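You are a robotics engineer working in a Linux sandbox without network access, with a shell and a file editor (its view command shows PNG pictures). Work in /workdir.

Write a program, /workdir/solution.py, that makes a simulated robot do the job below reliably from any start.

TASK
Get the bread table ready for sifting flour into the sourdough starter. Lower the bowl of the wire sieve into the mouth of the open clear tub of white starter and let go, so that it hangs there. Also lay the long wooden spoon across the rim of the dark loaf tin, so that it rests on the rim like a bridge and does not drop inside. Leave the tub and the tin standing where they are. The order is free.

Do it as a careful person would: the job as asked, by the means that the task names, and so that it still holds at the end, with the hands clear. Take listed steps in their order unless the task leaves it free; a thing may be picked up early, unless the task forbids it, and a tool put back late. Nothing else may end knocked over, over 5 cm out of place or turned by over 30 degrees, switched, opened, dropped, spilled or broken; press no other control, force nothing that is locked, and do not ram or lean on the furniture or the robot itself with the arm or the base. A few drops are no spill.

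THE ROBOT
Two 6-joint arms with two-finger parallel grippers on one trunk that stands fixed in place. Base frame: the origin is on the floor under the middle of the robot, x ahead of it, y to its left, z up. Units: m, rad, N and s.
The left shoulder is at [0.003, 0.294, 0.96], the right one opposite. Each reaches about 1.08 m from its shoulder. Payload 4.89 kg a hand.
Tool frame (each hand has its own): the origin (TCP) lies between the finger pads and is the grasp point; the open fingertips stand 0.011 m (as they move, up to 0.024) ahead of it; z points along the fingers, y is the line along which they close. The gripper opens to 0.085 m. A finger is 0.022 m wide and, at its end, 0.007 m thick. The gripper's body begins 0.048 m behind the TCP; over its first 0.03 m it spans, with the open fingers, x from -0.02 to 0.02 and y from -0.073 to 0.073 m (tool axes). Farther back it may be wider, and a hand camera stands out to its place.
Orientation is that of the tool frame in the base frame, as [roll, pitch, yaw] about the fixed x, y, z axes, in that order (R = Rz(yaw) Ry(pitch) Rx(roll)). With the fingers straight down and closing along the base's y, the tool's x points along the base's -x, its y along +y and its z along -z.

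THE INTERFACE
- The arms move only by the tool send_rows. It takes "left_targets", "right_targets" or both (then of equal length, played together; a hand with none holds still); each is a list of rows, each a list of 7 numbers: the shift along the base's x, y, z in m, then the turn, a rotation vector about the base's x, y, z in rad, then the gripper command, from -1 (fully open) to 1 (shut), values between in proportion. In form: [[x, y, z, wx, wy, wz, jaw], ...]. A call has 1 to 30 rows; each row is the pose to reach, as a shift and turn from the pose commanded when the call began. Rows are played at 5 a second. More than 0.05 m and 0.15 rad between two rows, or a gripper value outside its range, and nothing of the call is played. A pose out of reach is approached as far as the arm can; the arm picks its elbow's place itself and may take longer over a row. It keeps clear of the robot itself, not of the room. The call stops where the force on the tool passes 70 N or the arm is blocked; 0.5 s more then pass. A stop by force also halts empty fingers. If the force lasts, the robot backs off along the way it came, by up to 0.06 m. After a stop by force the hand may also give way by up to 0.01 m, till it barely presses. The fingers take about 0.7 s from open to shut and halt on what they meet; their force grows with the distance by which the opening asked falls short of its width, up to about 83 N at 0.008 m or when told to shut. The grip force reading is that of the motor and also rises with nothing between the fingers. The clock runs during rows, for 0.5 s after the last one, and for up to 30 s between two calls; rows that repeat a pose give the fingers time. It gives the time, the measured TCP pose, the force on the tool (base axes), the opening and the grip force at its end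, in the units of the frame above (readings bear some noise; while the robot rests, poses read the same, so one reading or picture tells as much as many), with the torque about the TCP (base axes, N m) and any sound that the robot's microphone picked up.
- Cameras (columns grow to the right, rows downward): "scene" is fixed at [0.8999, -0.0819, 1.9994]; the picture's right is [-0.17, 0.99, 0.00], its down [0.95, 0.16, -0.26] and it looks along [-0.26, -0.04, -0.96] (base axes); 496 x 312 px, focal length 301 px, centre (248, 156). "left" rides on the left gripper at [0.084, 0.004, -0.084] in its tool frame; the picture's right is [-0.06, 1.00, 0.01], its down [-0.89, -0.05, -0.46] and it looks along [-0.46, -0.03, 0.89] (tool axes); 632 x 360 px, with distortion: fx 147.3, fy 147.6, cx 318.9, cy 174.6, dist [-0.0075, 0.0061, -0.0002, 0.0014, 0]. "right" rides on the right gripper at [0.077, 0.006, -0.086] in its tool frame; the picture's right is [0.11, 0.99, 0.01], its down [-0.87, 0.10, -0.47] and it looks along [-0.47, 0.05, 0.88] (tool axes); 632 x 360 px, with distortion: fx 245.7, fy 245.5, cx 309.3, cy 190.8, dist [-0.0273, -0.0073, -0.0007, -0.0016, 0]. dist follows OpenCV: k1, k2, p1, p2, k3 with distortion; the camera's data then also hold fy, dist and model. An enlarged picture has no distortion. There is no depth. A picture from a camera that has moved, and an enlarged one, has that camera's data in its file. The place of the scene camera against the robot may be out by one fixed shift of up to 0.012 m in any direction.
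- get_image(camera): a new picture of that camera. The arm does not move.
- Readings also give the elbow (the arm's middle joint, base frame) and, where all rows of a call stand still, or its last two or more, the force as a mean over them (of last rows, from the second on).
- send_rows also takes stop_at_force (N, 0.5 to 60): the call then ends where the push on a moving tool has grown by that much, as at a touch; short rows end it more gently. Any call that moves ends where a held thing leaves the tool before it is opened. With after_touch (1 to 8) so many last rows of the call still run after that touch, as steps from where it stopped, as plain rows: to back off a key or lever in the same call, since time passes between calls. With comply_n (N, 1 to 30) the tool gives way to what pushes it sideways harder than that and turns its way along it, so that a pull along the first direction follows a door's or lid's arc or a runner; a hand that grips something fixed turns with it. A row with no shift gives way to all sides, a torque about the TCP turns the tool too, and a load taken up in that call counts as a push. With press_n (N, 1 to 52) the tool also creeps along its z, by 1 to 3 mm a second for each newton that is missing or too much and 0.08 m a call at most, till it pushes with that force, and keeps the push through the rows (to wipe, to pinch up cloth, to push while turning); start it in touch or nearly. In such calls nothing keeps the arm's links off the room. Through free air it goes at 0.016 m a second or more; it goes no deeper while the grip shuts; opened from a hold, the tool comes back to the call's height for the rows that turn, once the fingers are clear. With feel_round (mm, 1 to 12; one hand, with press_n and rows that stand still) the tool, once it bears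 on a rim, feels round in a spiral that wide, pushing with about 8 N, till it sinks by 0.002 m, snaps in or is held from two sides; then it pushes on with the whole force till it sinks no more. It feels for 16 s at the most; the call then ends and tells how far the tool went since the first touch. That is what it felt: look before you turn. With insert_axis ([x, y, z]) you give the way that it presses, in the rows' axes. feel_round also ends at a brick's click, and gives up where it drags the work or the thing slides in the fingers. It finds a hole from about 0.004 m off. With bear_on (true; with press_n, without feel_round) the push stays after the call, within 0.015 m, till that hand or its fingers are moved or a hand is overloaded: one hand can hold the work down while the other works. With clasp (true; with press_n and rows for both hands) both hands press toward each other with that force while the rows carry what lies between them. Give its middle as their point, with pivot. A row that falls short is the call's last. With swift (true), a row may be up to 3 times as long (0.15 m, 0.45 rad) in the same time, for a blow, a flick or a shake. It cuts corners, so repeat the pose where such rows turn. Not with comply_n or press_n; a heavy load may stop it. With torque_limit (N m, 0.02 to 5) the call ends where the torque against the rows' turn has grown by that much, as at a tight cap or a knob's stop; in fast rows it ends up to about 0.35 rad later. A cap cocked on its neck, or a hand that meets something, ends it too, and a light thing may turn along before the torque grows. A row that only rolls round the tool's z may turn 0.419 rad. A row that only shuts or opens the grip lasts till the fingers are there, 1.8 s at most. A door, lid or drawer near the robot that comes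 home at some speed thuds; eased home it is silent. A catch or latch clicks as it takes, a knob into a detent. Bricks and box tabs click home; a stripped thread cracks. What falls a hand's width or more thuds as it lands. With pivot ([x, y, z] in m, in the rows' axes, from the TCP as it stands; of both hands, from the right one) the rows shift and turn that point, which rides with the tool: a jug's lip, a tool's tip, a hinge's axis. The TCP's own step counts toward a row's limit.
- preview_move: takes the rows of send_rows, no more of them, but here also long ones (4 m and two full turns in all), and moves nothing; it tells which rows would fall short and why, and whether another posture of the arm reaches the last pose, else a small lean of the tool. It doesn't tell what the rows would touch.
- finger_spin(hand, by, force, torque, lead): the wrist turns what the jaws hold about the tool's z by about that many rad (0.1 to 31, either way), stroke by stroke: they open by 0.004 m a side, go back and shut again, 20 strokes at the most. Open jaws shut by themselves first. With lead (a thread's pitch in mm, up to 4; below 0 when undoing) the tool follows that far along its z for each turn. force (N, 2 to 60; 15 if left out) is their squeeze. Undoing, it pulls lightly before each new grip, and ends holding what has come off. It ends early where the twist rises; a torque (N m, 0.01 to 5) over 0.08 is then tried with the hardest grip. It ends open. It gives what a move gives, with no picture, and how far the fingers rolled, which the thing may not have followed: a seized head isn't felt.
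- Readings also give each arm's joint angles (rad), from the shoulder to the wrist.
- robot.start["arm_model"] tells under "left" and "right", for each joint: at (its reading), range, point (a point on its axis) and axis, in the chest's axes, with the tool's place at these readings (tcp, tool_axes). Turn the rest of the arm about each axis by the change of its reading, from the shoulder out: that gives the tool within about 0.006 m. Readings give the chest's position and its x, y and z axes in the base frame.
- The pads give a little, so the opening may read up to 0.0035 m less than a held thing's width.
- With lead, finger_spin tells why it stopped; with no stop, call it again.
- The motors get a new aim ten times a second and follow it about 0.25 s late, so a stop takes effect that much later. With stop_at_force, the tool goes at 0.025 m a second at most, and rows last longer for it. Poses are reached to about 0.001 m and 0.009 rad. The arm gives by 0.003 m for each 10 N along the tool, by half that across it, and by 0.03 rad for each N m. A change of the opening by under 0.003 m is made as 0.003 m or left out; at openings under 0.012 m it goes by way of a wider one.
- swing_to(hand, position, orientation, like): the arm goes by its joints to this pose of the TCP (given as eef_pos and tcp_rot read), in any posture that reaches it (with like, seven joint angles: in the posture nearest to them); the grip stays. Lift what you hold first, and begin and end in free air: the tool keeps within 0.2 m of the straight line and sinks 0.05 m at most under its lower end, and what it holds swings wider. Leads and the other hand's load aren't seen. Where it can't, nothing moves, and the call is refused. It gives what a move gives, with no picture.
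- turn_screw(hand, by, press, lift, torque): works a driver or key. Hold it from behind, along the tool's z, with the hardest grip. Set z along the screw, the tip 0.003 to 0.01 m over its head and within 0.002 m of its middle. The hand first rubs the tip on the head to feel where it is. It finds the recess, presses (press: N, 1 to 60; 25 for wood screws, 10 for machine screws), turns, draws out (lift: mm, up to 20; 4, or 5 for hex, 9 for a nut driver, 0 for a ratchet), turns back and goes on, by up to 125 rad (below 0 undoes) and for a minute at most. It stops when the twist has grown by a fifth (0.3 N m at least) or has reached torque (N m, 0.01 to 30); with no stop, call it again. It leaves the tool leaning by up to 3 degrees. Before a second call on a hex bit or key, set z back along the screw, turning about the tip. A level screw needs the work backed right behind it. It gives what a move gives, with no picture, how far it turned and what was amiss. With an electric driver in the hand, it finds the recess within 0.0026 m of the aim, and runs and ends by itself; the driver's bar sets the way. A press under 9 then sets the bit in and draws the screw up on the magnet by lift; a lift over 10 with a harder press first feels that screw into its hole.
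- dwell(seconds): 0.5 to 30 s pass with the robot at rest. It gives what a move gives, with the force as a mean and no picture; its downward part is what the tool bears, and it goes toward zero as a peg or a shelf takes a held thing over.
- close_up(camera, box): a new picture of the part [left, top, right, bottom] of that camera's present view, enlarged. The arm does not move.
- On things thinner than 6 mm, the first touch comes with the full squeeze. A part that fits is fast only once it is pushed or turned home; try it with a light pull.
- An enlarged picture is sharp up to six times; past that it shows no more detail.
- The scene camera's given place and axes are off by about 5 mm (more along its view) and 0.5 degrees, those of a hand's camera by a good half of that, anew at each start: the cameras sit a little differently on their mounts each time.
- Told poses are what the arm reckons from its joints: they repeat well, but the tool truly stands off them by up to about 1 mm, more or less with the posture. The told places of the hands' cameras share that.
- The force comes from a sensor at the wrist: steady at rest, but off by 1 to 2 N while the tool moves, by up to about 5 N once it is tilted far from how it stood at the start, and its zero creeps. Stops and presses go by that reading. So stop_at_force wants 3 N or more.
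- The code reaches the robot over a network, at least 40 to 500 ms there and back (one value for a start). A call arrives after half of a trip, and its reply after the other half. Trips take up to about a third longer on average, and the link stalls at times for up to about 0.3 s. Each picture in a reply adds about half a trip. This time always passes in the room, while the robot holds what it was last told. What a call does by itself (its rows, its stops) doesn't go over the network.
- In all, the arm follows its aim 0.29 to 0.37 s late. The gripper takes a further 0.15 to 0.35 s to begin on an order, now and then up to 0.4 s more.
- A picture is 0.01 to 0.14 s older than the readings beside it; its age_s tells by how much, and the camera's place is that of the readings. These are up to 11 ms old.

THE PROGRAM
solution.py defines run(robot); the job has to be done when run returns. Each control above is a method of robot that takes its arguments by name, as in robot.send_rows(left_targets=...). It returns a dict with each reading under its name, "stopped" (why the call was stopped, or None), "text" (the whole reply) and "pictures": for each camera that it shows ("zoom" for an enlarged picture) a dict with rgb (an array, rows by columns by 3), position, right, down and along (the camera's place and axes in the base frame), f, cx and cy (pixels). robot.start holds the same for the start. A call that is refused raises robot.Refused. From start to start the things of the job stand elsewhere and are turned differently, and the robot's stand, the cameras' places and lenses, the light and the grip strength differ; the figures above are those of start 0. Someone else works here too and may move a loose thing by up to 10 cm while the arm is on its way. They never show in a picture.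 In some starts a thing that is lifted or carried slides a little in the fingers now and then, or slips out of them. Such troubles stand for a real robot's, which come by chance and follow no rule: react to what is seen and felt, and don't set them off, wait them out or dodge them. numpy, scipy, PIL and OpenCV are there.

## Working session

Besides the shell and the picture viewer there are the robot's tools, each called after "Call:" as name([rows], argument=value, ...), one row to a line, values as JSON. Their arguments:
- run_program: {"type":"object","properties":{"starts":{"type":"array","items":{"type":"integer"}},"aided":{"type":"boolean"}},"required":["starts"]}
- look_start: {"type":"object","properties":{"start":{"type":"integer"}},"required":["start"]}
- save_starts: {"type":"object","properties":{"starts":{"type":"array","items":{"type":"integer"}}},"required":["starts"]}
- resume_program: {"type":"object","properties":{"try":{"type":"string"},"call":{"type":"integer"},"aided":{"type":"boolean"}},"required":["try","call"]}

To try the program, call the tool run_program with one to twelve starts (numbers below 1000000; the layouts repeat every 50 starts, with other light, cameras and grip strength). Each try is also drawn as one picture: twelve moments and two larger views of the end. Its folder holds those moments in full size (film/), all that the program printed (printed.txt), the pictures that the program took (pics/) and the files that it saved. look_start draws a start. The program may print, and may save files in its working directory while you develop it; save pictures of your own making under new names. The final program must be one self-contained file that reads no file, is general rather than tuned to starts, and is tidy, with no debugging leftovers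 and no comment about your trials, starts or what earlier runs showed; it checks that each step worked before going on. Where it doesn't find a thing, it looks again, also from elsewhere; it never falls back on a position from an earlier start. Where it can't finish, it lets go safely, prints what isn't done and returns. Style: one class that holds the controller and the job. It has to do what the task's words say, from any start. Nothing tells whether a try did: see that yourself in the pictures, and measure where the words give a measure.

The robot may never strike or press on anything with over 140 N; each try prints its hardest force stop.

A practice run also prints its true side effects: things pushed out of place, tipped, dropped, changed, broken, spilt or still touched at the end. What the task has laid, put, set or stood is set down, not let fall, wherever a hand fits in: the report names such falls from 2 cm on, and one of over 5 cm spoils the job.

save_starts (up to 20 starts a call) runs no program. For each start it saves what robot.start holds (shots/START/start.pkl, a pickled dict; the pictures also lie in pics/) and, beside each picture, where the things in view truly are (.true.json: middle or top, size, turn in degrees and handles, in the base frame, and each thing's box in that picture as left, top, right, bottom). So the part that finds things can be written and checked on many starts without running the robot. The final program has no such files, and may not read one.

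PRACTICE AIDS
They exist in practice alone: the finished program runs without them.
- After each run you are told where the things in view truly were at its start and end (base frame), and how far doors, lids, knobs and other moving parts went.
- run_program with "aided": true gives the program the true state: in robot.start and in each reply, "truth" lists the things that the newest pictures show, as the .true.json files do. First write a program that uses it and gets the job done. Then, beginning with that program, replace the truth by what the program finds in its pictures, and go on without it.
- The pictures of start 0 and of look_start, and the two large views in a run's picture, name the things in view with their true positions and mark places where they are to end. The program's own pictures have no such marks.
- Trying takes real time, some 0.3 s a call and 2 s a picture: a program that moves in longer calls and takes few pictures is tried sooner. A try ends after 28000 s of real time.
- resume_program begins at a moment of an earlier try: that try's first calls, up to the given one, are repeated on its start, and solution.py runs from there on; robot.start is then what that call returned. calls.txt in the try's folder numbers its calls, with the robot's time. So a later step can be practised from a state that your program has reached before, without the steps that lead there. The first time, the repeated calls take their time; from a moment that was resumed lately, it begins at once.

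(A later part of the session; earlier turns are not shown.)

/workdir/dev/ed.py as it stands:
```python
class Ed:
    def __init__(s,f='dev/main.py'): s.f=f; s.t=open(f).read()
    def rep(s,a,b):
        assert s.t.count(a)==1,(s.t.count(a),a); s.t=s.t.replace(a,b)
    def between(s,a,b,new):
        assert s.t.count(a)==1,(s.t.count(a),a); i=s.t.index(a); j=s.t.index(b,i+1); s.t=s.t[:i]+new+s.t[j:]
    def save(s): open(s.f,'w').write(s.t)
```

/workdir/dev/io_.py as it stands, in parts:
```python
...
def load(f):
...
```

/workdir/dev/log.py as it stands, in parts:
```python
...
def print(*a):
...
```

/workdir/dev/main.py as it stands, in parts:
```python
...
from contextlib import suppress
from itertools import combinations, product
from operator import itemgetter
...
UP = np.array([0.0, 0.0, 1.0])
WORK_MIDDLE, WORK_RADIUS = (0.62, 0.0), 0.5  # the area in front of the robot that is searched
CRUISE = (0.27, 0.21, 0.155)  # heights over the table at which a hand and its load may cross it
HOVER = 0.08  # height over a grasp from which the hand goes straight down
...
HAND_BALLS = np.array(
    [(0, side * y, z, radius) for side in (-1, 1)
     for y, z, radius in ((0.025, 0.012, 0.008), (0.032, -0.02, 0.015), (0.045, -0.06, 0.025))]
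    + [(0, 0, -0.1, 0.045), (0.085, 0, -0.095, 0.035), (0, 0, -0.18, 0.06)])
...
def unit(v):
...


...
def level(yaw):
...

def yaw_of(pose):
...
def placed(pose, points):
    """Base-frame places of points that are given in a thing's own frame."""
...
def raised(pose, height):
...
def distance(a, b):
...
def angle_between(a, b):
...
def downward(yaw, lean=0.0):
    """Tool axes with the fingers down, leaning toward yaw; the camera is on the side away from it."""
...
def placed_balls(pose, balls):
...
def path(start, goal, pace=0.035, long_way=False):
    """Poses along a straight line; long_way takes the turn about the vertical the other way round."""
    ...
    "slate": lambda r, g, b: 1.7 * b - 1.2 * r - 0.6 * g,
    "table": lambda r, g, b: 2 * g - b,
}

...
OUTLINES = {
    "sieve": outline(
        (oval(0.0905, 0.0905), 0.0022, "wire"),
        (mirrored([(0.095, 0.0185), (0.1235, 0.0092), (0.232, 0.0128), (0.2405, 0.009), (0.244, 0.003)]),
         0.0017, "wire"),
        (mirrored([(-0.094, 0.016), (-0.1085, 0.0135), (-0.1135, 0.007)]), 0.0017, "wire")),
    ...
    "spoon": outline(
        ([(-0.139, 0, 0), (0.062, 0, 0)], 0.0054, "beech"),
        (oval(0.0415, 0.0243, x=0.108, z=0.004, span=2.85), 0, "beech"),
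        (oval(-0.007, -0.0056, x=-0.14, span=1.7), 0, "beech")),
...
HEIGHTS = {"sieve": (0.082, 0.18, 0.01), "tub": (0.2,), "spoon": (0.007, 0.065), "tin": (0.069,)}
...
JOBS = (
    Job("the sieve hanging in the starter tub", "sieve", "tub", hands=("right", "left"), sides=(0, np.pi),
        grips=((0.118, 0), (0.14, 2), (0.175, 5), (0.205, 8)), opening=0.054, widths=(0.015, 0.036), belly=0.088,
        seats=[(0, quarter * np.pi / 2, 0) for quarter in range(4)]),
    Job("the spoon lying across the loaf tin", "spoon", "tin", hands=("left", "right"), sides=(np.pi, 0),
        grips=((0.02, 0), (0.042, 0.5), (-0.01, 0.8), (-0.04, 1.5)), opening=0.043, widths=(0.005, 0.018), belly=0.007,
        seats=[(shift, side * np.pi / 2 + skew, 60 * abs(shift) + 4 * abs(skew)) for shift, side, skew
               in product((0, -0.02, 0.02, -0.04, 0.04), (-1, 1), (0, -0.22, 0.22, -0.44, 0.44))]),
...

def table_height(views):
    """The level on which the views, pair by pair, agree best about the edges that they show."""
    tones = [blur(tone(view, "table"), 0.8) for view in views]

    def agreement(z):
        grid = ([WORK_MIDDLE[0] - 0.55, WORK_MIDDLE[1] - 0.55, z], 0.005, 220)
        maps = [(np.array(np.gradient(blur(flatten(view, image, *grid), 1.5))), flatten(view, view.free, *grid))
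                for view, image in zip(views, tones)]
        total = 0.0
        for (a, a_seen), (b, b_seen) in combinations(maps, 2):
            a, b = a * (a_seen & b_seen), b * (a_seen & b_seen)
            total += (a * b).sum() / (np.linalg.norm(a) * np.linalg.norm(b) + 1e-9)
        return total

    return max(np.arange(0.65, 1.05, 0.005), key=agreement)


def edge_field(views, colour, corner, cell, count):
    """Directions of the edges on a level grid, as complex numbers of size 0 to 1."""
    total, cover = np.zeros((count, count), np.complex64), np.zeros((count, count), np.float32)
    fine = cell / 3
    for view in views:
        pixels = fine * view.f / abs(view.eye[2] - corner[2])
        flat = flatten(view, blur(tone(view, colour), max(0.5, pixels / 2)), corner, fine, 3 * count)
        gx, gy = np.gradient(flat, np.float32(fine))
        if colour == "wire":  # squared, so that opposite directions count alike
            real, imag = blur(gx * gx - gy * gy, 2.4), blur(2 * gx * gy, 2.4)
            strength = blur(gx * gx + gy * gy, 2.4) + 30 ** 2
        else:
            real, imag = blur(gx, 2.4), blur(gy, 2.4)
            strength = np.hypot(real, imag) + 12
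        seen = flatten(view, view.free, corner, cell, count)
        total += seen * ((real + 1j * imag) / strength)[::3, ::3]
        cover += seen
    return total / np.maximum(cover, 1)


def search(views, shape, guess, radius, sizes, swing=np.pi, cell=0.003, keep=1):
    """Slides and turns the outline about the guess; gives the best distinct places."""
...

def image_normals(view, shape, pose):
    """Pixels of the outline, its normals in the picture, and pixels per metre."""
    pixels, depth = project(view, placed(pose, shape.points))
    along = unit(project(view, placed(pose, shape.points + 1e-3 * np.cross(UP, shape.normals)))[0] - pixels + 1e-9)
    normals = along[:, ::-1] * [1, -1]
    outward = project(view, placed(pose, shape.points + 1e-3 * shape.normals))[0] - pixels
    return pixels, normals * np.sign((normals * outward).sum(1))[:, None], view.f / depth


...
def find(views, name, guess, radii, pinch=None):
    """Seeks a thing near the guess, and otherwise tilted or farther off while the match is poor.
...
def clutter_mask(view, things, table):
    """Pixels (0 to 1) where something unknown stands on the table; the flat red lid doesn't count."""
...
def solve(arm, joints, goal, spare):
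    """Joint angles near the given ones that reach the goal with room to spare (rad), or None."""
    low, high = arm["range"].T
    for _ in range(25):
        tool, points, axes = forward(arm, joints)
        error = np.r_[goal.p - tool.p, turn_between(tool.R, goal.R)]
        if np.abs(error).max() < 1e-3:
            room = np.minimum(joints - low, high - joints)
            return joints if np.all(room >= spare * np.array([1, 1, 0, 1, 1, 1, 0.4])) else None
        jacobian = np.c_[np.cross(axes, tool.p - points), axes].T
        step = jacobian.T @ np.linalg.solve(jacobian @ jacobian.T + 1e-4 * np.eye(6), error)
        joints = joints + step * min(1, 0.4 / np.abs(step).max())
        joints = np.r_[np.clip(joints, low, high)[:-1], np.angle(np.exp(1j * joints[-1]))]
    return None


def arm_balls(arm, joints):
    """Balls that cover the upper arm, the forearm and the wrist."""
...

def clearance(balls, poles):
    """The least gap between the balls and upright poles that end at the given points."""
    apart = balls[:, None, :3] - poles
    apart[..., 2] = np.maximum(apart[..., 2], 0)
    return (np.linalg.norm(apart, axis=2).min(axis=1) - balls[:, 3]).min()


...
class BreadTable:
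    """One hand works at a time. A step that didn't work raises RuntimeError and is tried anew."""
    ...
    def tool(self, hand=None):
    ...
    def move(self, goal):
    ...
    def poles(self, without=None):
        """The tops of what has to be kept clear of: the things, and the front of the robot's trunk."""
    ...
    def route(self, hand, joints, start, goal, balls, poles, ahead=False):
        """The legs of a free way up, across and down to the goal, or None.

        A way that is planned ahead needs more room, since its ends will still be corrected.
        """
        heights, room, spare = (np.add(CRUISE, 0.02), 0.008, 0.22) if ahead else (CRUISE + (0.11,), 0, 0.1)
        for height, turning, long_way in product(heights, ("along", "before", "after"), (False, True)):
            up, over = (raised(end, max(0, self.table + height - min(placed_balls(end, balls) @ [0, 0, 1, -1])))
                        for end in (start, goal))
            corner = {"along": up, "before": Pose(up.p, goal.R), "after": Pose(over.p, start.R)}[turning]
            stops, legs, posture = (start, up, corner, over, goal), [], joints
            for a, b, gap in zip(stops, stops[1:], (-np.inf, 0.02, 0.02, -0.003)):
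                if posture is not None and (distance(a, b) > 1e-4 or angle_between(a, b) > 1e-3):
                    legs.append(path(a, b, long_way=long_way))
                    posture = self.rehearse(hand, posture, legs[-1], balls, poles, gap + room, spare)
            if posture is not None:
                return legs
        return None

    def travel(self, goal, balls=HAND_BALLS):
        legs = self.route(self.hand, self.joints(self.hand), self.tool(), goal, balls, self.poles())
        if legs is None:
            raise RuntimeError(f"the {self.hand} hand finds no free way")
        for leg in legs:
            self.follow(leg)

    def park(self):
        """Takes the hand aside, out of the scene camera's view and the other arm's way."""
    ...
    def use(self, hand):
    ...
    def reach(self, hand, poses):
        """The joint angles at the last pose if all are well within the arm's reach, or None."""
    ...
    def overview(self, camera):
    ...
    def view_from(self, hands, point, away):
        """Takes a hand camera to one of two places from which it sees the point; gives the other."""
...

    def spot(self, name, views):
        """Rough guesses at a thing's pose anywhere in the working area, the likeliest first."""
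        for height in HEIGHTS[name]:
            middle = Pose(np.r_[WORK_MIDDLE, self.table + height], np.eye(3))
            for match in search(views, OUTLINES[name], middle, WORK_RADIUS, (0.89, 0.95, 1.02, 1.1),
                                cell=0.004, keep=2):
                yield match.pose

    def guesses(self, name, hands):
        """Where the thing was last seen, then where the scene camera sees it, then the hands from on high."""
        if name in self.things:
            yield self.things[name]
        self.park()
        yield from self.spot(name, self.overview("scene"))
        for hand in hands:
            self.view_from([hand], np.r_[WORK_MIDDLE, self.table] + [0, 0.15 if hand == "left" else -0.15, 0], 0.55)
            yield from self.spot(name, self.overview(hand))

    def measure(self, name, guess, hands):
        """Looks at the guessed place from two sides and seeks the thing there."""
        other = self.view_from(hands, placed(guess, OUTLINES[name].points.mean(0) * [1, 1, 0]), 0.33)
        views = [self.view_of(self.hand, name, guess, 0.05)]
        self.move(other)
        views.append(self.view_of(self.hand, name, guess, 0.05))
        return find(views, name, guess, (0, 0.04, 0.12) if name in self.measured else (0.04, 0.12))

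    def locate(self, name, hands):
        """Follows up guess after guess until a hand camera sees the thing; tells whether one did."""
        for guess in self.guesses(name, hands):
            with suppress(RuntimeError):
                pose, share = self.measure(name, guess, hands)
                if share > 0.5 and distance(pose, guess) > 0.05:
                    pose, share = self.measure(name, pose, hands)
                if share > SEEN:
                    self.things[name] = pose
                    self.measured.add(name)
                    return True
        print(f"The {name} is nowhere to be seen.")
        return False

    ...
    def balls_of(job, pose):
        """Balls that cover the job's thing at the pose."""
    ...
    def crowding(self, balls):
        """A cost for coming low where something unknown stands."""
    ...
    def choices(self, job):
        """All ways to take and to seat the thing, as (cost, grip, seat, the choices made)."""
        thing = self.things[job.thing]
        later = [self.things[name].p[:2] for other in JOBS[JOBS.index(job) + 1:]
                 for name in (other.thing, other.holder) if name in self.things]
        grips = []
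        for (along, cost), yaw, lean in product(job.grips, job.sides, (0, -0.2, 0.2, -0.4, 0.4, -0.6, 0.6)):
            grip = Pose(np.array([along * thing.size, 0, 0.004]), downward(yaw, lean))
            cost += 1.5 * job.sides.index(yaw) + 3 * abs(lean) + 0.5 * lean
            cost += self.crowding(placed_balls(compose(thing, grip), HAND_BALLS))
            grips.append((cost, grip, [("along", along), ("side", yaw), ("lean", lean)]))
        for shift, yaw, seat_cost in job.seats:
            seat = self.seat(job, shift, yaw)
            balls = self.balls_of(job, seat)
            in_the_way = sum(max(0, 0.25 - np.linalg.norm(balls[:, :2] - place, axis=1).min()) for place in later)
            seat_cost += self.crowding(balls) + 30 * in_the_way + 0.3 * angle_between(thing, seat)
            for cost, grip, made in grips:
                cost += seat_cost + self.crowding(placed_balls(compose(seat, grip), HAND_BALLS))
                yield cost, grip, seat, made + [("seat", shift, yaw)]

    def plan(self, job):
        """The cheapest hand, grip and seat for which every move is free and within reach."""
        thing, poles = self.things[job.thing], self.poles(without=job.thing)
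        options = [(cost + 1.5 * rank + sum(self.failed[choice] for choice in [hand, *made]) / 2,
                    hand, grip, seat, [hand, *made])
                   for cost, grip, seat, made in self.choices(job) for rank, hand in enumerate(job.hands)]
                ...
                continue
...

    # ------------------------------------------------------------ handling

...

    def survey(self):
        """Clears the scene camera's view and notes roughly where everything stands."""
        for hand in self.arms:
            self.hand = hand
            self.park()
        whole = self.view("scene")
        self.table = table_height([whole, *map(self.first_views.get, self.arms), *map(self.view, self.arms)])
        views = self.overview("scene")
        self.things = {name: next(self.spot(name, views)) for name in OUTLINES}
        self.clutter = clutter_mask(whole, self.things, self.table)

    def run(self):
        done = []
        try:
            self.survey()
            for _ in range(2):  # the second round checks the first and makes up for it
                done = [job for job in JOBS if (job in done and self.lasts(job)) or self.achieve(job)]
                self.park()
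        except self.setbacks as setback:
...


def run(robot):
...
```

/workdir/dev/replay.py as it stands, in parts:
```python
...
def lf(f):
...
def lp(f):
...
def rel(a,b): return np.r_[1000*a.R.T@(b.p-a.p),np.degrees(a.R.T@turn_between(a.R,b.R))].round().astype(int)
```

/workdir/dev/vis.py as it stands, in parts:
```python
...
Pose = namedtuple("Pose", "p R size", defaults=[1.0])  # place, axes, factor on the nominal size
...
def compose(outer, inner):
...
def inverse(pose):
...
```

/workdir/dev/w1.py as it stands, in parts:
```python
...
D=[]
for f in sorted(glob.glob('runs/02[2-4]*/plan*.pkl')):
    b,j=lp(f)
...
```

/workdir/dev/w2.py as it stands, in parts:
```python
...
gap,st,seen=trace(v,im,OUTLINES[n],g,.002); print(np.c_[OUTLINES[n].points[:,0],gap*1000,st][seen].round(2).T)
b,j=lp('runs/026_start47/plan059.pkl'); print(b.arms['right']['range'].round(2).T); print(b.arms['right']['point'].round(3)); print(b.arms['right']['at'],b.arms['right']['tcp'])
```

```bash
cd /workdir && export OMP_NUM_THREADS=1 && cat > dev/w6.py <<'E'
from replay import *
b,job=lp('runs/026_start47/plan059.pkl'); thing=b.things['spoon']; poles=b.poles(without='spoon'); hand='right'
why=[]
def rehearse(self,hand,joints,poses,balls,poles,gap,spare=.1):
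    arm=self.arms[hand]
    for pose in poses:
        j=solve(arm,joints,pose,spare)
        if j is None:
            j0=solve(arm,joints,pose,-9); why.append(('limit' if j0 is not None else 'reach',tuple(pose.p.round(2)),None if j0 is None else tuple(j0.round(1)))); return None
        joints=j
        c=clearance(placed_balls(pose,balls),poles),clearance(arm_balls(arm,joints),poles)
        if min(c)<gap: why.append(('hand' if c[0]<gap else 'arm',tuple(pose.p.round(2)),round(min(c),3))); return None
    return joints
BreadTable.rehearse=rehearse
for lean,along in ((-.4,-.04),(-.6,-.04),(-.6,-.01),(-.8,.02)):
    grip=Pose(np.array([along*thing.size,0,.004]),downward(np.pi,lean)); grasp=compose(thing,grip)
    seat=b.seat(job,0,np.pi/2-.22); rest=compose(seat,grip); hold=compose(inverse(grasp),thing); over=raised(rest,.077)
    j=b.reach(hand,[raised(grasp,HOVER),grasp]); laden=np.r_[HAND_BALLS,b.balls_of(job,hold)]
    print('lean',lean,along,'clear',[round(clearance(placed_balls(p,HAND_BALLS),poles),3) for p in (grasp,rest)],'crowd',[round(float(b.crowding(placed_balls(p,HAND_BALLS))),1) for p in (grasp,rest)])
    if j is None: continue
    for n,a in (('approach',(b.joints(hand),b.tool(hand),grasp,HAND_BALLS)),('carry',(j,grasp,over,laden)),('rest',(j,grasp,rest,HAND_BALLS))):
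        why.clear(); r=b.route(hand,*a,poles,ahead=True); print('  ',n,bool(r),'' if r else str(why[-6::2]).replace('np.float64',''))
E
python dev/w6.py | sed 's/np.float64//g'
```

```text
lean -0.4 -0.04 clear [(0.216), (0.015)] crowd [0.0, 0.0]
   approach False [('limit', ((0.69), (0.1), (1.05)), ((0.5), (0.6), (0.0), (1.1), (2.0), (1.6), (3.1))), ('limit', ((0.38), (-0.31), (1.19)), ((-0.1), (-0.7), (0.0), (2.0), (1.7), (1.5), (3.0))), ('limit', ((0.71), (0.13), (1.04)), ((0.5), (1.1), (0.0), (0.1), (1.2), (1.6), (0.5)))]
   carry False [('reach', ((0.77), (0.21), (1.02)), None), ('reach', ((0.77), (0.21), (1.02)), None), ('reach', ((0.77), (0.21), (1.02)), None)]
   rest False [('reach', ((0.77), (0.21), (1.02)), None), ('reach', ((0.77), (0.21), (1.02)), None), ('reach', ((0.77), (0.21), (1.02)), None)]
lean -0.6 -0.04 clear [(0.22), (0.015)] crowd [0.0, 0.0]
   approach True 
   carry False [('limit', ((0.82), (0.12), (1.02)), ((0.5), (0.9), (0.0), (0.9), (2.4), (1.7), (-3.0))), ('limit', ((0.77), (0.21), (1.02)), ((0.6), (0.9), (0.0), (0.8), (2.3), (1.6), (-3.1))), ('limit', ((0.93), (-0.13), (1.02)), ((0.2), (0.8), (0.0), (1.0), (2.4), (1.7), (-3.0)))]
   rest False [('limit', ((0.82), (0.12), (1.02)), ((0.5), (0.9), (0.0), (0.9), (2.4), (1.7), (-3.0))), ('limit', ((0.77), (0.21), (1.02)), ((0.6), (0.9), (0.0), (0.8), (2.3), (1.6), (-3.1))), ('limit', ((0.93), (-0.13), (1.02)), ((0.2), (0.8), (0.0), (1.0), (2.4), (1.7), (-3.0)))]
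lean -0.6 -0.01 clear [(0.209), (0.029)] crowd [0.0, 0.0]
   approach True 
   carry False [('limit', ((0.84), (0.12), (1.02)), ((0.5), (0.9), (0.0), (0.8), (2.3), (1.6), (-3.0))), ('limit', ((0.8), (0.21), (1.02)), ((0.6), (1.0), (0.0), (0.6), (2.2), (1.7), (-3.0))), ('limit', ((0.95), (-0.13), (1.02)), ((0.2), (0.9), (0.0), (0.9), (2.3), (1.7), (-3.0)))]
   rest False [('limit', ((0.84), (0.12), (1.02)), ((0.5), (0.9), (0.0), (0.8), (2.3), (1.6), (-3.0))), ('limit', ((0.8), (0.21), (1.02)), ((0.6), (1.0), (0.0), (0.6), (2.2), (1.7), (-3.0))), ('limit', ((0.95), (-0.13), (1.02)), ((0.2), (0.9), (0.0), (0.9), (2.3), (1.7), (-3.0)))]
lean -0.8 0.02 clear [(0.204), (0.02)] crowd [0.0, 0.0]
   approach True 
   carry False [('limit', ((0.87), (0.12), (1.01)), ((0.5), (0.9), (0.0), (0.9), (2.6), (1.6), (-3.1))), ('limit', ((0.83), (0.21), (1.01)), ((0.6), (1.0), (0.0), (0.7), (2.5), (1.7), (-3.0))), ('limit', ((0.96), (-0.1), (1.01)), ((0.2), (0.9), (0.0), (1.0), (2.7), (1.7), (-3.0)))]
   rest False [('limit', ((0.87), (0.12), (1.01)), ((0.5), (0.9), (0.0), (0.9), (2.6), (1.6), (-3.1))), ('limit', ((0.83), (0.21), (1.01)), ((0.6), (1.0), (0.0), (0.7), (2.5), (1.7), (-3.0))), ('limit', ((0.96), (-0.1), (1.01)), ((0.2), (0.9), (0.0), (1.0), (2.7), (1.7), (-3.0)))]
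```

```bash
cd /workdir && export OMP_NUM_THREADS=1 && cmp dev/main.py dev/final_v1.py && cat > dev/e9.py <<'E'
from ed import Ed
e=Ed()
e.rep("from itertools import combinations, product","from itertools import product")
e.rep('''    "table": lambda r, g, b: 2 * g - b,\n''','')
e.rep('''        ([(-0.139, 0, 0), (0.062, 0, 0)], 0.0054, "beech"),
''','''        ([(-0.139, 0, 0), (-0.048, 0, 0)], 0.0063, "beech"),
        ([(-0.048, 0, 0), (0.003, 0, 0)], 0.0059, "beech"),
        ([(0.003, 0, 0), (0.062, 0, 0)], 0.0054, "beech"),
''')
e.rep('''        grips=((0.02, 0), (0.042, 0.5), (-0.01, 0.8), (-0.04, 1.5)), opening=0.043, widths=(0.005, 0.018), belly=0.007,
''','''        grips=((0.02, 0), (0.042, 0.5), (-0.01, 0.8), (-0.04, 1.5), (-0.1, 6)),
        opening=0.043, widths=(0.005, 0.018), belly=0.007,
''')
# table height
e.between("def table_height(views):","def edge_field(","")
e.rep('''def image_normals(view, shape, pose):''','''def table_height(things, eye, views, levels):
    """Slides things along the rays from the eye that saw them, to the level on which the views see them too."""
    def agreement(z):
        total = 0.0
        for (name, pose), view in product(things.items(), views):
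            scale = (eye[2] - z) / (eye[2] - pose.p[2] + HEIGHTS[name][0] * pose.size)
            guess = Pose(eye + scale * (pose.p - eye), pose.R, scale * pose.size)
            total += search([view], OUTLINES[name], guess, 0.012, [guess.size], swing=0, cell=0.004)[0].share
        return total

    return max(levels, key=agreement)


def image_normals(view, shape, pose):''')
e.between('''    def survey(self):''','''    def run(self):''','''    def survey(self):
        """Finds the table's height and notes roughly where everything stands."""
        levels = self.tool().p[2] - np.arange(0.25, 0.62, 0.01)
        self.table = np.median(levels)
        for hand in self.arms:
            self.hand = hand
            self.park()
        whole, tiles = self.view("scene"), self.overview("scene")
        views = [*map(self.first_views.get, self.arms), *map(self.view, self.arms)]
        for hand in self.arms:
            with suppress(RuntimeError):
                self.look_down(hand)
                views.append(self.view(hand))
        self.table = table_height(self.spot_all(tiles), whole.eye, views, levels)
        self.things = self.spot_all(tiles)
        self.clutter = clutter_mask(whole, self.things, self.table)

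''')
e.rep('''    def spot(self, name, views):''','''    def look_down(self, hand):
        """Takes the hand's camera high over its half of the working area."""
        self.view_from([hand], np.r_[WORK_MIDDLE, self.table] + [0, 0.15 if hand == "left" else -0.15, 0], 0.55)

    def spot(self, name, views):''')
e.rep('''    def guesses(self, name, hands):''','''    def spot_all(self, views):
        return {name: next(self.spot(name, views)) for name in OUTLINES}

    def guesses(self, name, hands):''')
e.rep('''            self.view_from([hand], np.r_[WORK_MIDDLE, self.table] + [0, 0.15 if hand == "left" else -0.15, 0], 0.55)
            yield''','''            self.look_down(hand)
            yield''')
# handle direction
e.rep('''        return find(views, name, guess, (0, 0.04, 0.12) if name in self.measured else (0.04, 0.12))
''','''        match = find(views, name, guess, (0, 0.04, 0.12) if name in self.measured else (0.04, 0.12))
        if name == "sieve":  # its ring also fits when the handle points elsewhere
            ring = match.pose._replace(R=level(yaw_of(match.pose)))
            turned = search(views, OUTLINES[name], ring, 0.01, [ring.size])[0].pose
            if angle_between(ring, turned) > 0.2:
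                match = max(match, find(views, name, turned, (0.04,)), key=itemgetter(1))
        return match
''')
e.rep('''                if share > 0.5 and distance(pose, guess) > 0.05:''','''                if share > 0.5 and (distance(pose, guess) > 0.05 or abs(yaw_of(compose(inverse(guess), pose))) > 0.3):''')
# joints that begin near a limit may stay there
e.rep('''    low, high = arm["range"].T
    for _ in range(25):''','''    low, high = arm["range"].T
    wanted = np.minimum(spare * np.array([1, 1, 0, 1, 1, 1, 0.4]), np.minimum(joints - low, high - joints))
    for _ in range(25):''')
e.rep('''            room = np.minimum(joints - low, high - joints)
            return joints if np.all(room >= spare * np.array([1, 1, 0, 1, 1, 1, 0.4])) else None
''','''            return joints if np.all(np.minimum(joints - low, high - joints) >= wanted) else None
''')
e.rep('''    """Joint angles near the given ones that reach the goal with room to spare (rad), or None."""
''','''    """Joint angles near the given ones that reach the goal, or None.

    Each joint has to keep spare (rad) from its limits, or as much as it had before.
    """
''')
# routes
e.rep('''def clearance(balls, poles):''','''def crossings(start, goal, lifts, shoulder):
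    """Ways across, as (up, before the turn, after the turn, over); lifts raise start and goal.

    The direct ones come first. The others draw a stretched arm in and turn the hand nearer the shoulder.
    """
    def inward(point, by):
        return point + by * unit((shoulder - point) * [1, 1, 0])

    for direct, (first, last) in product((True, False), lifts):
        up, over = start.p + first * UP, goal.p + last * UP
        turns = ((up, over), (up, up), (over, over))
        if not direct:
            up, over = inward(up, min(first, 0.06)), inward(over, min(last, 0.06))
            middle = (up + over) / 2
            turns = [[inward(middle, np.linalg.norm((middle - shoulder)[:2]) - 0.55)] * 2]
        for begin, end in turns:
            yield Pose(up, start.R), Pose(begin, start.R), Pose(end, goal.R), Pose(over, goal.R)


def clearance(balls, poles):''')
e.between('''        heights, room, spare = (np.add(CRUISE''','''    def travel(self''','''        heights, room, spare = (np.add(CRUISE, 0.02), 0.008, 0.22) if ahead else (CRUISE + (0.11,), 0, 0.1)
        bottoms = [min(placed_balls(end, balls) @ [0, 0, 1, -1]) for end in (start, goal)]
        lifts = [np.maximum(self.table + height - np.array(bottoms), 0) for height in heights]
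        for stops, long_way in product(crossings(start, goal, lifts, self.arms[hand]["point"][0]), (False, True)):
            legs, posture = [], joints
            for a, b, gap in zip((start, *stops), (*stops, goal), (-np.inf, 0.02, 0.02, 0.02, -0.003)):
                if posture is not None and (distance(a, b) > 1e-4 or angle_between(a, b) > 1e-3):
                    legs.append(path(a, b, long_way=long_way))
                    posture = self.rehearse(hand, posture, legs[-1], balls, poles, gap + room, spare)
            if posture is not None:
                return legs
        return None

''')
# plan with the way to each grasp worked out once
e.between('''    def plan(self, job):''','''    # ------------------------------------------------------------ handling''','''    def approach(self, hand, grasp, poles):
        """The joint angles at the grasp if the hand has room there and a way to it, or None."""
        joints = self.reach(hand, [raised(grasp, HOVER), grasp])
        if (joints is not None and clearance(placed_balls(grasp, HAND_BALLS), poles) > 0.005
                and self.route(hand, self.joints(hand), self.tool(hand), grasp, HAND_BALLS, poles, ahead=True)):
            return joints
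        return None

    def plan(self, job):
        """The cheapest hand, grip and seat for which every move is free and within reach."""
        thing, poles = self.things[job.thing], self.poles(without=job.thing)
        options = [(cost + 1.5 * rank + sum(self.failed[choice] for choice in (hand, *made)) / 2,
                    hand, grip, seat, (hand, *made))
                   for cost, grip, seat, made in self.choices(job) for rank, hand in enumerate(job.hands)]
        postures = {}  # at the grasp, for each choice of hand and grip
        for _, hand, grip, seat, made in sorted(options, key=itemgetter(0)):
            grasp, rest = compose(thing, grip), compose(seat, grip)
            if made[:-1] not in postures:
                postures[made[:-1]] = self.approach(hand, grasp, poles)
            joints, over = postures[made[:-1]], raised(rest, job.belly + 0.07)
            laden = np.r_[HAND_BALLS, self.balls_of(job, compose(inverse(grasp), thing))]
            if (joints is not None and clearance(placed_balls(rest, HAND_BALLS), poles) > 0.005
                    and self.reach(hand, [over, rest]) is not None
                    and self.route(hand, joints, grasp, over, laden, poles, ahead=True)
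                    and self.route(hand, joints, grasp, rest, HAND_BALLS, poles, ahead=True)):
                return hand, grip, seat, made
        raise RuntimeError(f"no hand can take the {job.thing} to the {job.holder}")

''')
e.rep("(0, -0.2, 0.2, -0.4, 0.4, -0.6, 0.6)","(0, -0.2, 0.2, -0.4, 0.4, -0.6, -0.8)")
e.save()
E
python dev/e9.py && cat > dev/w7.py <<'E'
from replay import *
import time
def fmt(m): return m[0][0]+' '+' '.join(str(np.round(x[1:],2)) for x in m[1:])
for f in ['026_start47/plan059','026_start147/plan058','026_start49/plan057','026_start149/plan069','026_start47/plan019','026_start147/plan019']:
    b,job=lp(f'runs/{f}.pkl'); t=time.time()
    try: print(f,fmt(b.plan(job)[-1]),round(time.time()-t,1))
    except RuntimeError as e: print(f,e,round(time.time()-t,1))
d,(goal,balls)=pickle.load(open('runs/026_start49/travel078.pkl','rb'))
b=BreadTable.__new__(BreadTable); b.__dict__.update(d)
for k,c in (('things',Pose),('first_tools',Pose),('first_views',View)): setattr(b,k,{n:c(*p) for n,p in d[k].items()})
r=b.route('left',b.joints('left'),b.tool(),Pose(*goal),balls,b.poles()); print('escape',r and [l[-1].p.round(2) for l in r])
for f in ['026_start49/find069','026_start49/find073','026_start149/find085']:
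    V,n,g,(radii,pinch),T=lf(f'runs/{f}.pkl'); m=find(V,n,g,radii,pinch); print(f,round(m.share,2),rel(g,m.pose))
E
python dev/w7.py
```

```text
026_start47/plan059 r [0.02] [3.14] [-0.8] [0.   1.57] 2.6
026_start147/plan058 r [0.02] [3.14] [-0.8] [0.   1.57] 2.7
026_start49/plan057 r [0.02] [3.14] [-0.2] [0.   1.57] 1.0
026_start149/plan069 r [0.02] [3.14] [-0.2] [0.   1.57] 1.0
026_start47/plan019 r [0.12] [0] [0] [0.   3.14] 0.2
026_start147/plan019 r [0.12] [0] [0] [0.   4.71] 0.2
escape [array([ 0.73, -0.06,  1.07]), array([0.55, 0.16, 1.14]), array([0.55, 0.16, 1.14]), array([0.3 , 0.42, 1.22])]
026_start49/find069 1.0 [0 0 0 0 0 0]
026_start49/find073 1.0 [0 0 0 0 0 0]
026_start149/find085 0.92 [0 0 0 0 0 0]
```

```bash
cd /workdir && export OMP_NUM_THREADS=1 && cat > dev/e10.py <<'E'
from ed import Ed
e=Ed()
e.between('''    def plan(self, job):''','''    # ------------------------------------------------------------ handling''','''    def carrying(self, job, hand, joints, grip, seat, poles):
        """A cost for a long way from the grasp to the seat; infinite if there is none."""
        grasp, rest = compose(self.things[job.thing], grip), compose(seat, grip)
        over = raised(rest, job.belly + 0.07)
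        if clearance(placed_balls(rest, HAND_BALLS), poles) < 0.005 or self.reach(hand, [over, rest]) is None:
            return np.inf
        laden = np.r_[HAND_BALLS, self.balls_of(job, compose(inverse(rest), seat))]
        legs = self.route(hand, joints, grasp, over, laden, poles, ahead=True)
        if legs is None or self.route(hand, joints, grasp, rest, HAND_BALLS, poles, ahead=True) is None:
            return np.inf
        return 0.04 * max(0, sum(map(len, legs)) - 35)

    def plan(self, job):
        """The cheapest hand, grip and seat for which every move is free and within reach."""
        poles = self.poles(without=job.thing)
        options = [(cost + 1.5 * rank + sum(self.failed[choice] for choice in (hand, *made)) / 2,
                    hand, grip, seat, (hand, *made))
                   for cost, grip, seat, made in self.choices(job) for rank, hand in enumerate(job.hands)]
        postures = {}  # at the grasp, for each choice of hand and grip
        best, least = None, np.inf
        for cost, hand, grip, seat, made in sorted(options, key=itemgetter(0)):
            if cost >= least:
                break
            taking = made[:-1]
            if taking not in postures:
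                postures[taking] = self.approach(hand, compose(self.things[job.thing], grip), poles)
            if postures[taking] is not None:
                cost += self.carrying(job, hand, postures[taking], grip, seat, poles)
                if cost < least:
                    best, least = (hand, grip, seat, made), cost
        if best is None:
            raise RuntimeError(f"no hand can take the {job.thing} to the {job.holder}")
        return best

''')
e.save()
E
python dev/e10.py && python dev/w7.py | head -6 && cat > dev/w8.py <<'E'
from replay import *
import time, final_v1 as old
def fmt(m): return m[0][0]+' '+' '.join(str(np.round(x[1:],2)) for x in m[1:])
n=0; T=[]
for f in sorted(glob.glob('runs/02[2-4]*/plan*.pkl')):
    b,job=lp(f); t=time.time(); new=fmt(b.plan(job)[-1]); T.append(time.time()-t)
    b.__class__=old.BreadTable; o=fmt(b.plan(old.JOBS[JOBS.index(job)])[-1]); n+=1
    if o!=new: print(f[5:],o,' -> ',new,round(T[-1],1))
print(n,'plans; time med/max',np.median(T).round(1),round(max(T),1))
E
cat > dev/w9.py <<'E'
from replay import *
import time
def meas(V,g):
    b=BreadTable.__new__(BreadTable); b.measured=set(); b.hand='right'; it=iter(V)
    b.view_from=lambda *a:None; b.move=lambda *a:None; b.view_of=lambda *a:next(it)
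    return b.measure('sieve',g,None)
V,n,g,_,T=lf('runs/026_start99/find019.pkl'); t=time.time(); m=meas(V,g); print('99',round(m.share,2),rel(T,m.pose),round(time.time()-t))
rng=np.random.default_rng(0); out=[]
for r in sorted(glob.glob('runs/02[34]*')):
    for f in sorted(glob.glob(r+'/find*.pkl'))[:3]:
        V,n,g,_,T=lf(f)
        if n=='sieve' and len(V)==2:
            d=rng.uniform(.4,np.pi)*rng.choice([-1,1]); m=meas(V,g._replace(R=level(d)@g.R)); out.append((r[-3:],round(float(d),1),round(float(m.share),2),int(rel(T,m.pose)[5]))); break
print(out)
E
(python dev/w8.py > dev/o1.txt 2>&1 &) ; timeout 560 python dev/w9.py; cat dev/o1.txt
```

```text
026_start47/plan059 r [0.02] [3.14] [-0.8] [0.   1.57] 8.9
026_start147/plan058 r [0.02] [3.14] [-0.8] [0.   1.57] 9.6
026_start49/plan057 l [0.02] [0] [-0.2] [ 0.   -1.57] 2.0
026_start149/plan069 l [0.02] [0] [-0.2] [ 0.   -1.57] 2.0
026_start47/plan019 r [0.12] [0] [0] [0.   3.14] 0.2
026_start147/plan019 r [0.12] [0] [-0.2] [0.   3.14] 0.4
99 0.99 [ -5   0 -13  -2   6   0] 8
[('166', 2.1, 0.97, 0), ('167', -0.5, 0.96, 0), ('168', -0.4, 0.63, -7), ('169', 2.9, 0.95, 0), ('170', 2.1, 0.96, 0), ('171', 1.9, 0.96, 0), ('172', -3.0, 0.99, 0), ('173', 0.4, 0.69, 7), ('174', 2.8, 0.96, 0), ('175', -2.4, 0.97, 0), ('176', -0.9, 0.94, 0), ('177', 1.9, 0.97, 0), ('178', -1.2, 0.97, 0), ('179', -0.5, 0.67, -7), ('180', -0.7, 0.95, 0), ('181', 2.2, 0.97, 0), ('182', 2.1, 0.89, 0), ('183', -3.1, 0.91, 0), ('184', -3.1, 0.97, 0), ('185', 2.2, 0.9, 0), ('186', 2.3, 0.98, 0), ('187', -0.8, 0.98, 0), ('188', 2.4, 0.99, 0), ('189', 1.3, 0.93, -1)]
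022_start150/plan019.pkl r [0.12] [0] [0.4] [0. 0.]  ->  r [0.12] [0] [0.2] [0. 0.] 0.6
022_start150/plan033.pkl r [0.12] [0] [0.4] [0. 0.]  ->  r [0.12] [0] [0.2] [0. 0.] 0.5
022_start158/plan019.pkl r [0.12] [0] [0] [0.   4.71]  ->  r [0.12] [0] [0] [0.   1.57] 0.2
022_start158/plan058.pkl l [0.02] [3.14] [-0.2] [0.   1.57]  ->  l [0.04] [3.14] [0] [ 0.   -1.57] 1.5
022_start160/plan019.pkl r [0.12] [0] [0] [0.   3.14]  ->  r [0.12] [0] [0] [0.   4.71] 0.2
022_start164/plan019.pkl r [0.12] [0] [0] [0.   3.14]  ->  r [0.12] [0] [0] [0. 0.] 0.2
022_start164/plan059.pkl l [0.02] [3.14] [-0.4] [0.   1.57]  ->  l [0.04] [3.14] [0.2] [ 0.   -1.57] 1.7
022_start165/plan019.pkl r [0.12] [0] [0] [0.   3.14]  ->  r [0.12] [0] [0] [0.   4.71] 0.2
022_start165/plan056.pkl l [0.02] [3.14] [-0.2] [0.   1.57]  ->  l [0.04] [3.14] [0] [ 0.   -1.57] 1.4
023_start166/plan054.pkl l [0.02] [3.14] [0] [0.   1.57]  ->  l [0.02] [3.14] [0] [ 0.   -1.57] 0.9
023_start171/plan056.pkl l [0.02] [3.14] [-0.2] [0.   1.57]  ->  l [0.04] [3.14] [0] [ 0.   -1.57] 1.5
023_start175/plan019.pkl r [0.12] [0] [0] [0.   4.71]  ->  r [0.12] [0] [0] [0. 0.] 0.2
023_start176/plan056.pkl l [0.04] [3.14] [0] [ 0.   -1.57]  ->  l [0.02] [3.14] [0] [ 0.   -1.57] 1.0
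024_start178/plan055.pkl l [0.02] [3.14] [0] [0.   1.57]  ->  l [0.02] [3.14] [0] [ 0.   -1.57] 0.7
024_start189/plan073.pkl l [0.02] [3.14] [0] [0.   1.57]  ->  l [0.02] [3.14] [0] [ 0.   -1.57] 0.6
79 plans; time med/max 0.2 2.1
```

```bash
cd /workdir && export OMP_NUM_THREADS=1 && sed -i 's/if angle_between(ring, turned) > 0.2:/if angle_between(ring, turned) > 0.05:/' dev/main.py && sed -i 's/rng.uniform(.4,np.pi)/rng.uniform(.25,.6)/' dev/w9.py && cat > dev/w10.py <<'E'
"""kinematic dry runs on turned and shifted layouts"""
from replay import *
import time
def fmt(m): return m[0][0]+' '+' '.join(str(np.round(x[1:],2)) for x in m[1:])
class Dry(BreadTable):
    def play(s,poses,**k):
        j=s.joints(s.hand)
        for p in poses:
            j2=solve(s.arms[s.hand],j,p,0)
            if j2 is None: return 'short'
            j=j2; s.readings.update({s.hand+'_joint angles':j,s.hand+'_eef_pos':p.p,s.hand+'_tcp_rot':Rotation.from_matrix(p.R).as_euler('xyz')})
    def look(s,n,hands): s.move(s.view_from(hands,placed(s.things[n],OUTLINES[n].points.mean(0)*[1,1,0]),.33))
F=[sorted(glob.glob(r+'/plan*.pkl'))[0] for r in sorted(glob.glob('runs/02[2-4]*'))]
for seed in range(int(sys.argv[1]),int(sys.argv[2])):
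    rng=np.random.default_rng(seed); f=F[seed%len(F)]; b,_=lp(f); b.__class__=Dry; b.clutter*=0
    for h in b.arms: b.hand=h; b.park()
    c=np.mean([p.p for p in b.things.values()],0)*[1,1,0]; yaw=rng.uniform(-.9,.1); to=np.array([rng.uniform(.6,.83),rng.uniform(-.1,.06),0])
    M=compose(Pose(to,level(yaw)),Pose(-c,np.eye(3))); b.things={n:compose(M,p) for n,p in b.things.items()}
    o=[]; t=time.time(); step='survey'
    try:
        for h in b.arms: b.look_down(h)
        for job in JOBS:
            for n in (job.holder,job.thing): step='look '+n; b.look(n,job.hands)
            step='plan'; hand,grip,seat,made=b.plan(job); o.append(fmt(made)); b.use(hand)
            th=b.things[job.thing]; g=compose(th,grip); step='approach'; b.travel(raised(g,HOVER)); b.move(g); b.things.pop(job.thing)
            step='carry'; b.move(raised(g,HOVER)); r=compose(seat,grip); b.travel(raised(r,job.belly+.057),np.r_[HAND_BALLS,b.balls_of(job,compose(inverse(g),th))])
            b.move(r); b.things[job.thing]=seat; b.move(raised(r,.06)); step='check'; b.look(job.thing,job.hands)
        step='park'; b.park(); res='ok'
    except RuntimeError as e: res=f'FAIL {step}: {e} tin {b.things["tin"].p.round(2)} spoon {b.things.get("spoon",b.things["tin"]).p.round(2)}'
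    print(seed,f[14:17],round(np.degrees(yaw)),to[:2].round(2),res,' | '.join(o),f'{time.time()-t:.0f}s',flush=True)
E
(timeout 560 python dev/w10.py 0 72 > dev/o1.txt 2>&1 &) ; timeout 300 python dev/w9.py; timeout 270 python dev/w10.py 72 108 > dev/o2.txt 2>&1; sleep 5; cat dev/o1.txt dev/o2.txt | grep -c " ok "; cat dev/o1.txt dev/o2.txt | grep -v " ok "
```

```text
99 0.99 [ -5   0 -13  -2   6   0] 8
[('166', 0.5, 0.98, 0), ('167', -0.3, 0.97, 0), ('168', -0.3, 0.9, 0), ('169', 0.6, 0.95, 0), ('170', 0.5, 0.96, 0), ('171', 0.4, 0.96, 0), ('172', -0.6, 0.99, 0), ('173', 0.3, 0.94, 0), ('174', 0.6, 0.97, 0), ('175', -0.5, 0.97, 0), ('176', -0.3, 0.95, 0), ('177', 0.4, 0.94, 0), ('178', -0.4, 0.97, 0), ('179', -0.3, 0.98, 0), ('180', -0.3, 0.95, 0), ('181', 0.5, 0.97, 0), ('182', 0.5, 0.89, 0), ('183', -0.6, 0.9, 0), ('184', -0.6, 0.96, 0), ('185', 0.5, 0.91, 0), ('186', 0.5, 0.98, 0), ('187', -0.3, 0.98, 0), ('188', 0.5, 0.99, 0), ('189', 0.4, 0.93, -1)]
0
Traceback (most recent call last):
  File "/workdir/dev/w10.py", line 21, in <module>
    for h in b.arms: b.look_down(h)
                     ~~~~~~~~~~~^^^
  File "/workdir/dev/main.py", line 710, in look_down
    self.view_from([hand], np.r_[WORK_MIDDLE, self.table] + [0, 0.15 if hand == "left" else -0.15, 0], 0.55)
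    ~~~~~~~~~~~~~~^^^^^^^^^^^^^^^^^^^^^^^^^^^^^^^^^^^^^^^^^^^^^^^^^^^^^^^^^^^^^^^^^^^^^^^^^^^^^^^^^^^^^^^^^^
  File "/workdir/dev/main.py", line 698, in view_from
    for _, hand, one, other in sorted(self.viewpoints(hands, point, away), key=itemgetter(0)):
                               ~~~~~~^^^^^^^^^^^^^^^^^^^^^^^^^^^^^^^^^^^^^^^^^^^^^^^^^^^^^^^^
  File "/workdir/dev/main.py", line 685, in viewpoints
    eye = placed(inverse(self.first_tools[hand]), self.first_views[hand].eye)
                                                  ~~~~~~~~~~~~~~~~^^^^^^
KeyError: 'left'
Traceback (most recent call last):
  File "/workdir/dev/w10.py", line 21, in <module>
    for h in b.arms: b.look_down(h)
                     ~~~~~~~~~~~^^^
  File "/workdir/dev/main.py", line 710, in look_down
    self.view_from([hand], np.r_[WORK_MIDDLE, self.table] + [0, 0.15 if hand == "left" else -0.15, 0], 0.55)
    ~~~~~~~~~~~~~~^^^^^^^^^^^^^^^^^^^^^^^^^^^^^^^^^^^^^^^^^^^^^^^^^^^^^^^^^^^^^^^^^^^^^^^^^^^^^^^^^^^^^^^^^^
  File "/workdir/dev/main.py", line 698, in view_from
    for _, hand, one, other in sorted(self.viewpoints(hands, point, away), key=itemgetter(0)):
                               ~~~~~~^^^^^^^^^^^^^^^^^^^^^^^^^^^^^^^^^^^^^^^^^^^^^^^^^^^^^^^^
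  File "/workdir/dev/main.py", line 685, in viewpoints
    eye = placed(inverse(self.first_tools[hand]), self.first_views[hand].eye)
                                                  ~~~~~~~~~~~~~~~~^^^^^^
KeyError: 'left'
```

```bash
cd /workdir && export OMP_NUM_THREADS=1 && sed -i 's/^    for h in b.arms: b.hand=h; b.park()/    for h in b.arms: b.first_views[h]=b.first_views["scene"]._replace(eye=placed(b.first_tools[h],[.08,.005,-.085])); b.hand=h; b.park()/' dev/w10.py && (timeout 540 python dev/w10.py 0 54 > dev/o1.txt 2>&1 & timeout 540 python dev/w10.py 54 108 > dev/o2.txt 2>&1; wait); cat dev/o1.txt dev/o2.txt | grep -c " ok "; cat dev/o1.txt dev/o2.txt | grep -v " ok "; echo; cat dev/o1.txt dev/o2.txt | grep " ok " | grep -- "-0.8\]\|-0.6\]\|\[-0.1\]" | head -14
```

```text
107
1 150 -22 [ 0.82 -0.08] FAIL plan: no hand can take the sieve to the tub tin [ 1.05 -0.14  0.96] spoon [0.69 0.15 0.9 ]  2s

3 157 -47 [0.65 0.03] ok r [0.12] [0] [0] [0.   4.71] | l [0.02] [0] [-0.6] [ 0.   -1.35] 9s
5 159 -5 [ 0.79 -0.02] ok r [0.12] [0] [0] [0.   4.71] | l [0.02] [3.14] [-0.8] [0.   1.57] 4s
7 161 -16 [0.81 0.02] ok r [0.12] [3.14] [0] [0.   1.57] | l [0.02] [0] [-0.8] [ 0.04 -1.35] 23s
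8 162 -33 [ 0.83 -0.05] ok r [0.12] [3.14] [0] [0.   1.57] | l [-0.04] [3.14] [-0.8] [0.   2.01] 25s
11 165 -44 [ 0.71 -0.  ] ok r [0.12] [0] [0] [0.   3.14] | l [0.02] [3.14] [-0.6] [0.   2.01] 8s
12 166 -37 [ 0.82 -0.07] ok r [0.12] [0] [0] [0.   1.57] | r [-0.01] [3.14] [-0.8] [0.02 2.01] 17s
13 167 -2 [0.8  0.03] ok r [0.12] [0] [-0.4] [0. 0.] | l [0.02] [3.14] [-0.6] [0.   1.57] 4s
15 169 -12 [ 0.79 -0.04] ok r [0.12] [3.14] [0] [0.   4.71] | l [-0.01] [3.14] [-0.8] [0.   1.57] 6s
19 173 -27 [ 0.81 -0.06] ok r [0.12] [0] [0] [0.   3.14] | l [-0.04] [3.14] [-0.8] [0.   1.35] 12s
26 180 -23 [ 0.65 -0.09] ok r [0.12] [3.14] [0] [0. 0.] | l [0.02] [3.14] [-0.8] [0.   1.57] 7s
30 184 -38 [ 0.7  -0.09] ok r [0.12] [0] [0] [0.   4.71] | l [-0.01] [3.14] [-0.8] [0.   1.79] 40s
33 187 -26 [0.73 0.05] ok r [0.12] [0] [0] [0.   4.71] | l [0.02] [3.14] [-0.8] [0.   1.57] 8s
34 188 -51 [ 0.8  -0.06] ok l [0.12] [3.14] [-0.8] [0. 0.] | r [0.02] [3.14] [0.4] [ 0.   -1.35] 11s
36 134 -41 [0.69 0.04] ok r [0.12] [0] [0] [0.   4.71] | l [0.02] [0] [-0.6] [ 0.   -1.57] 3s
```

```bash
cd /workdir && cat dev/main.py dev/debug.py > solution.py && python -c "import ast;ast.parse(open('solution.py').read())"
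```

```text
(no output)
```

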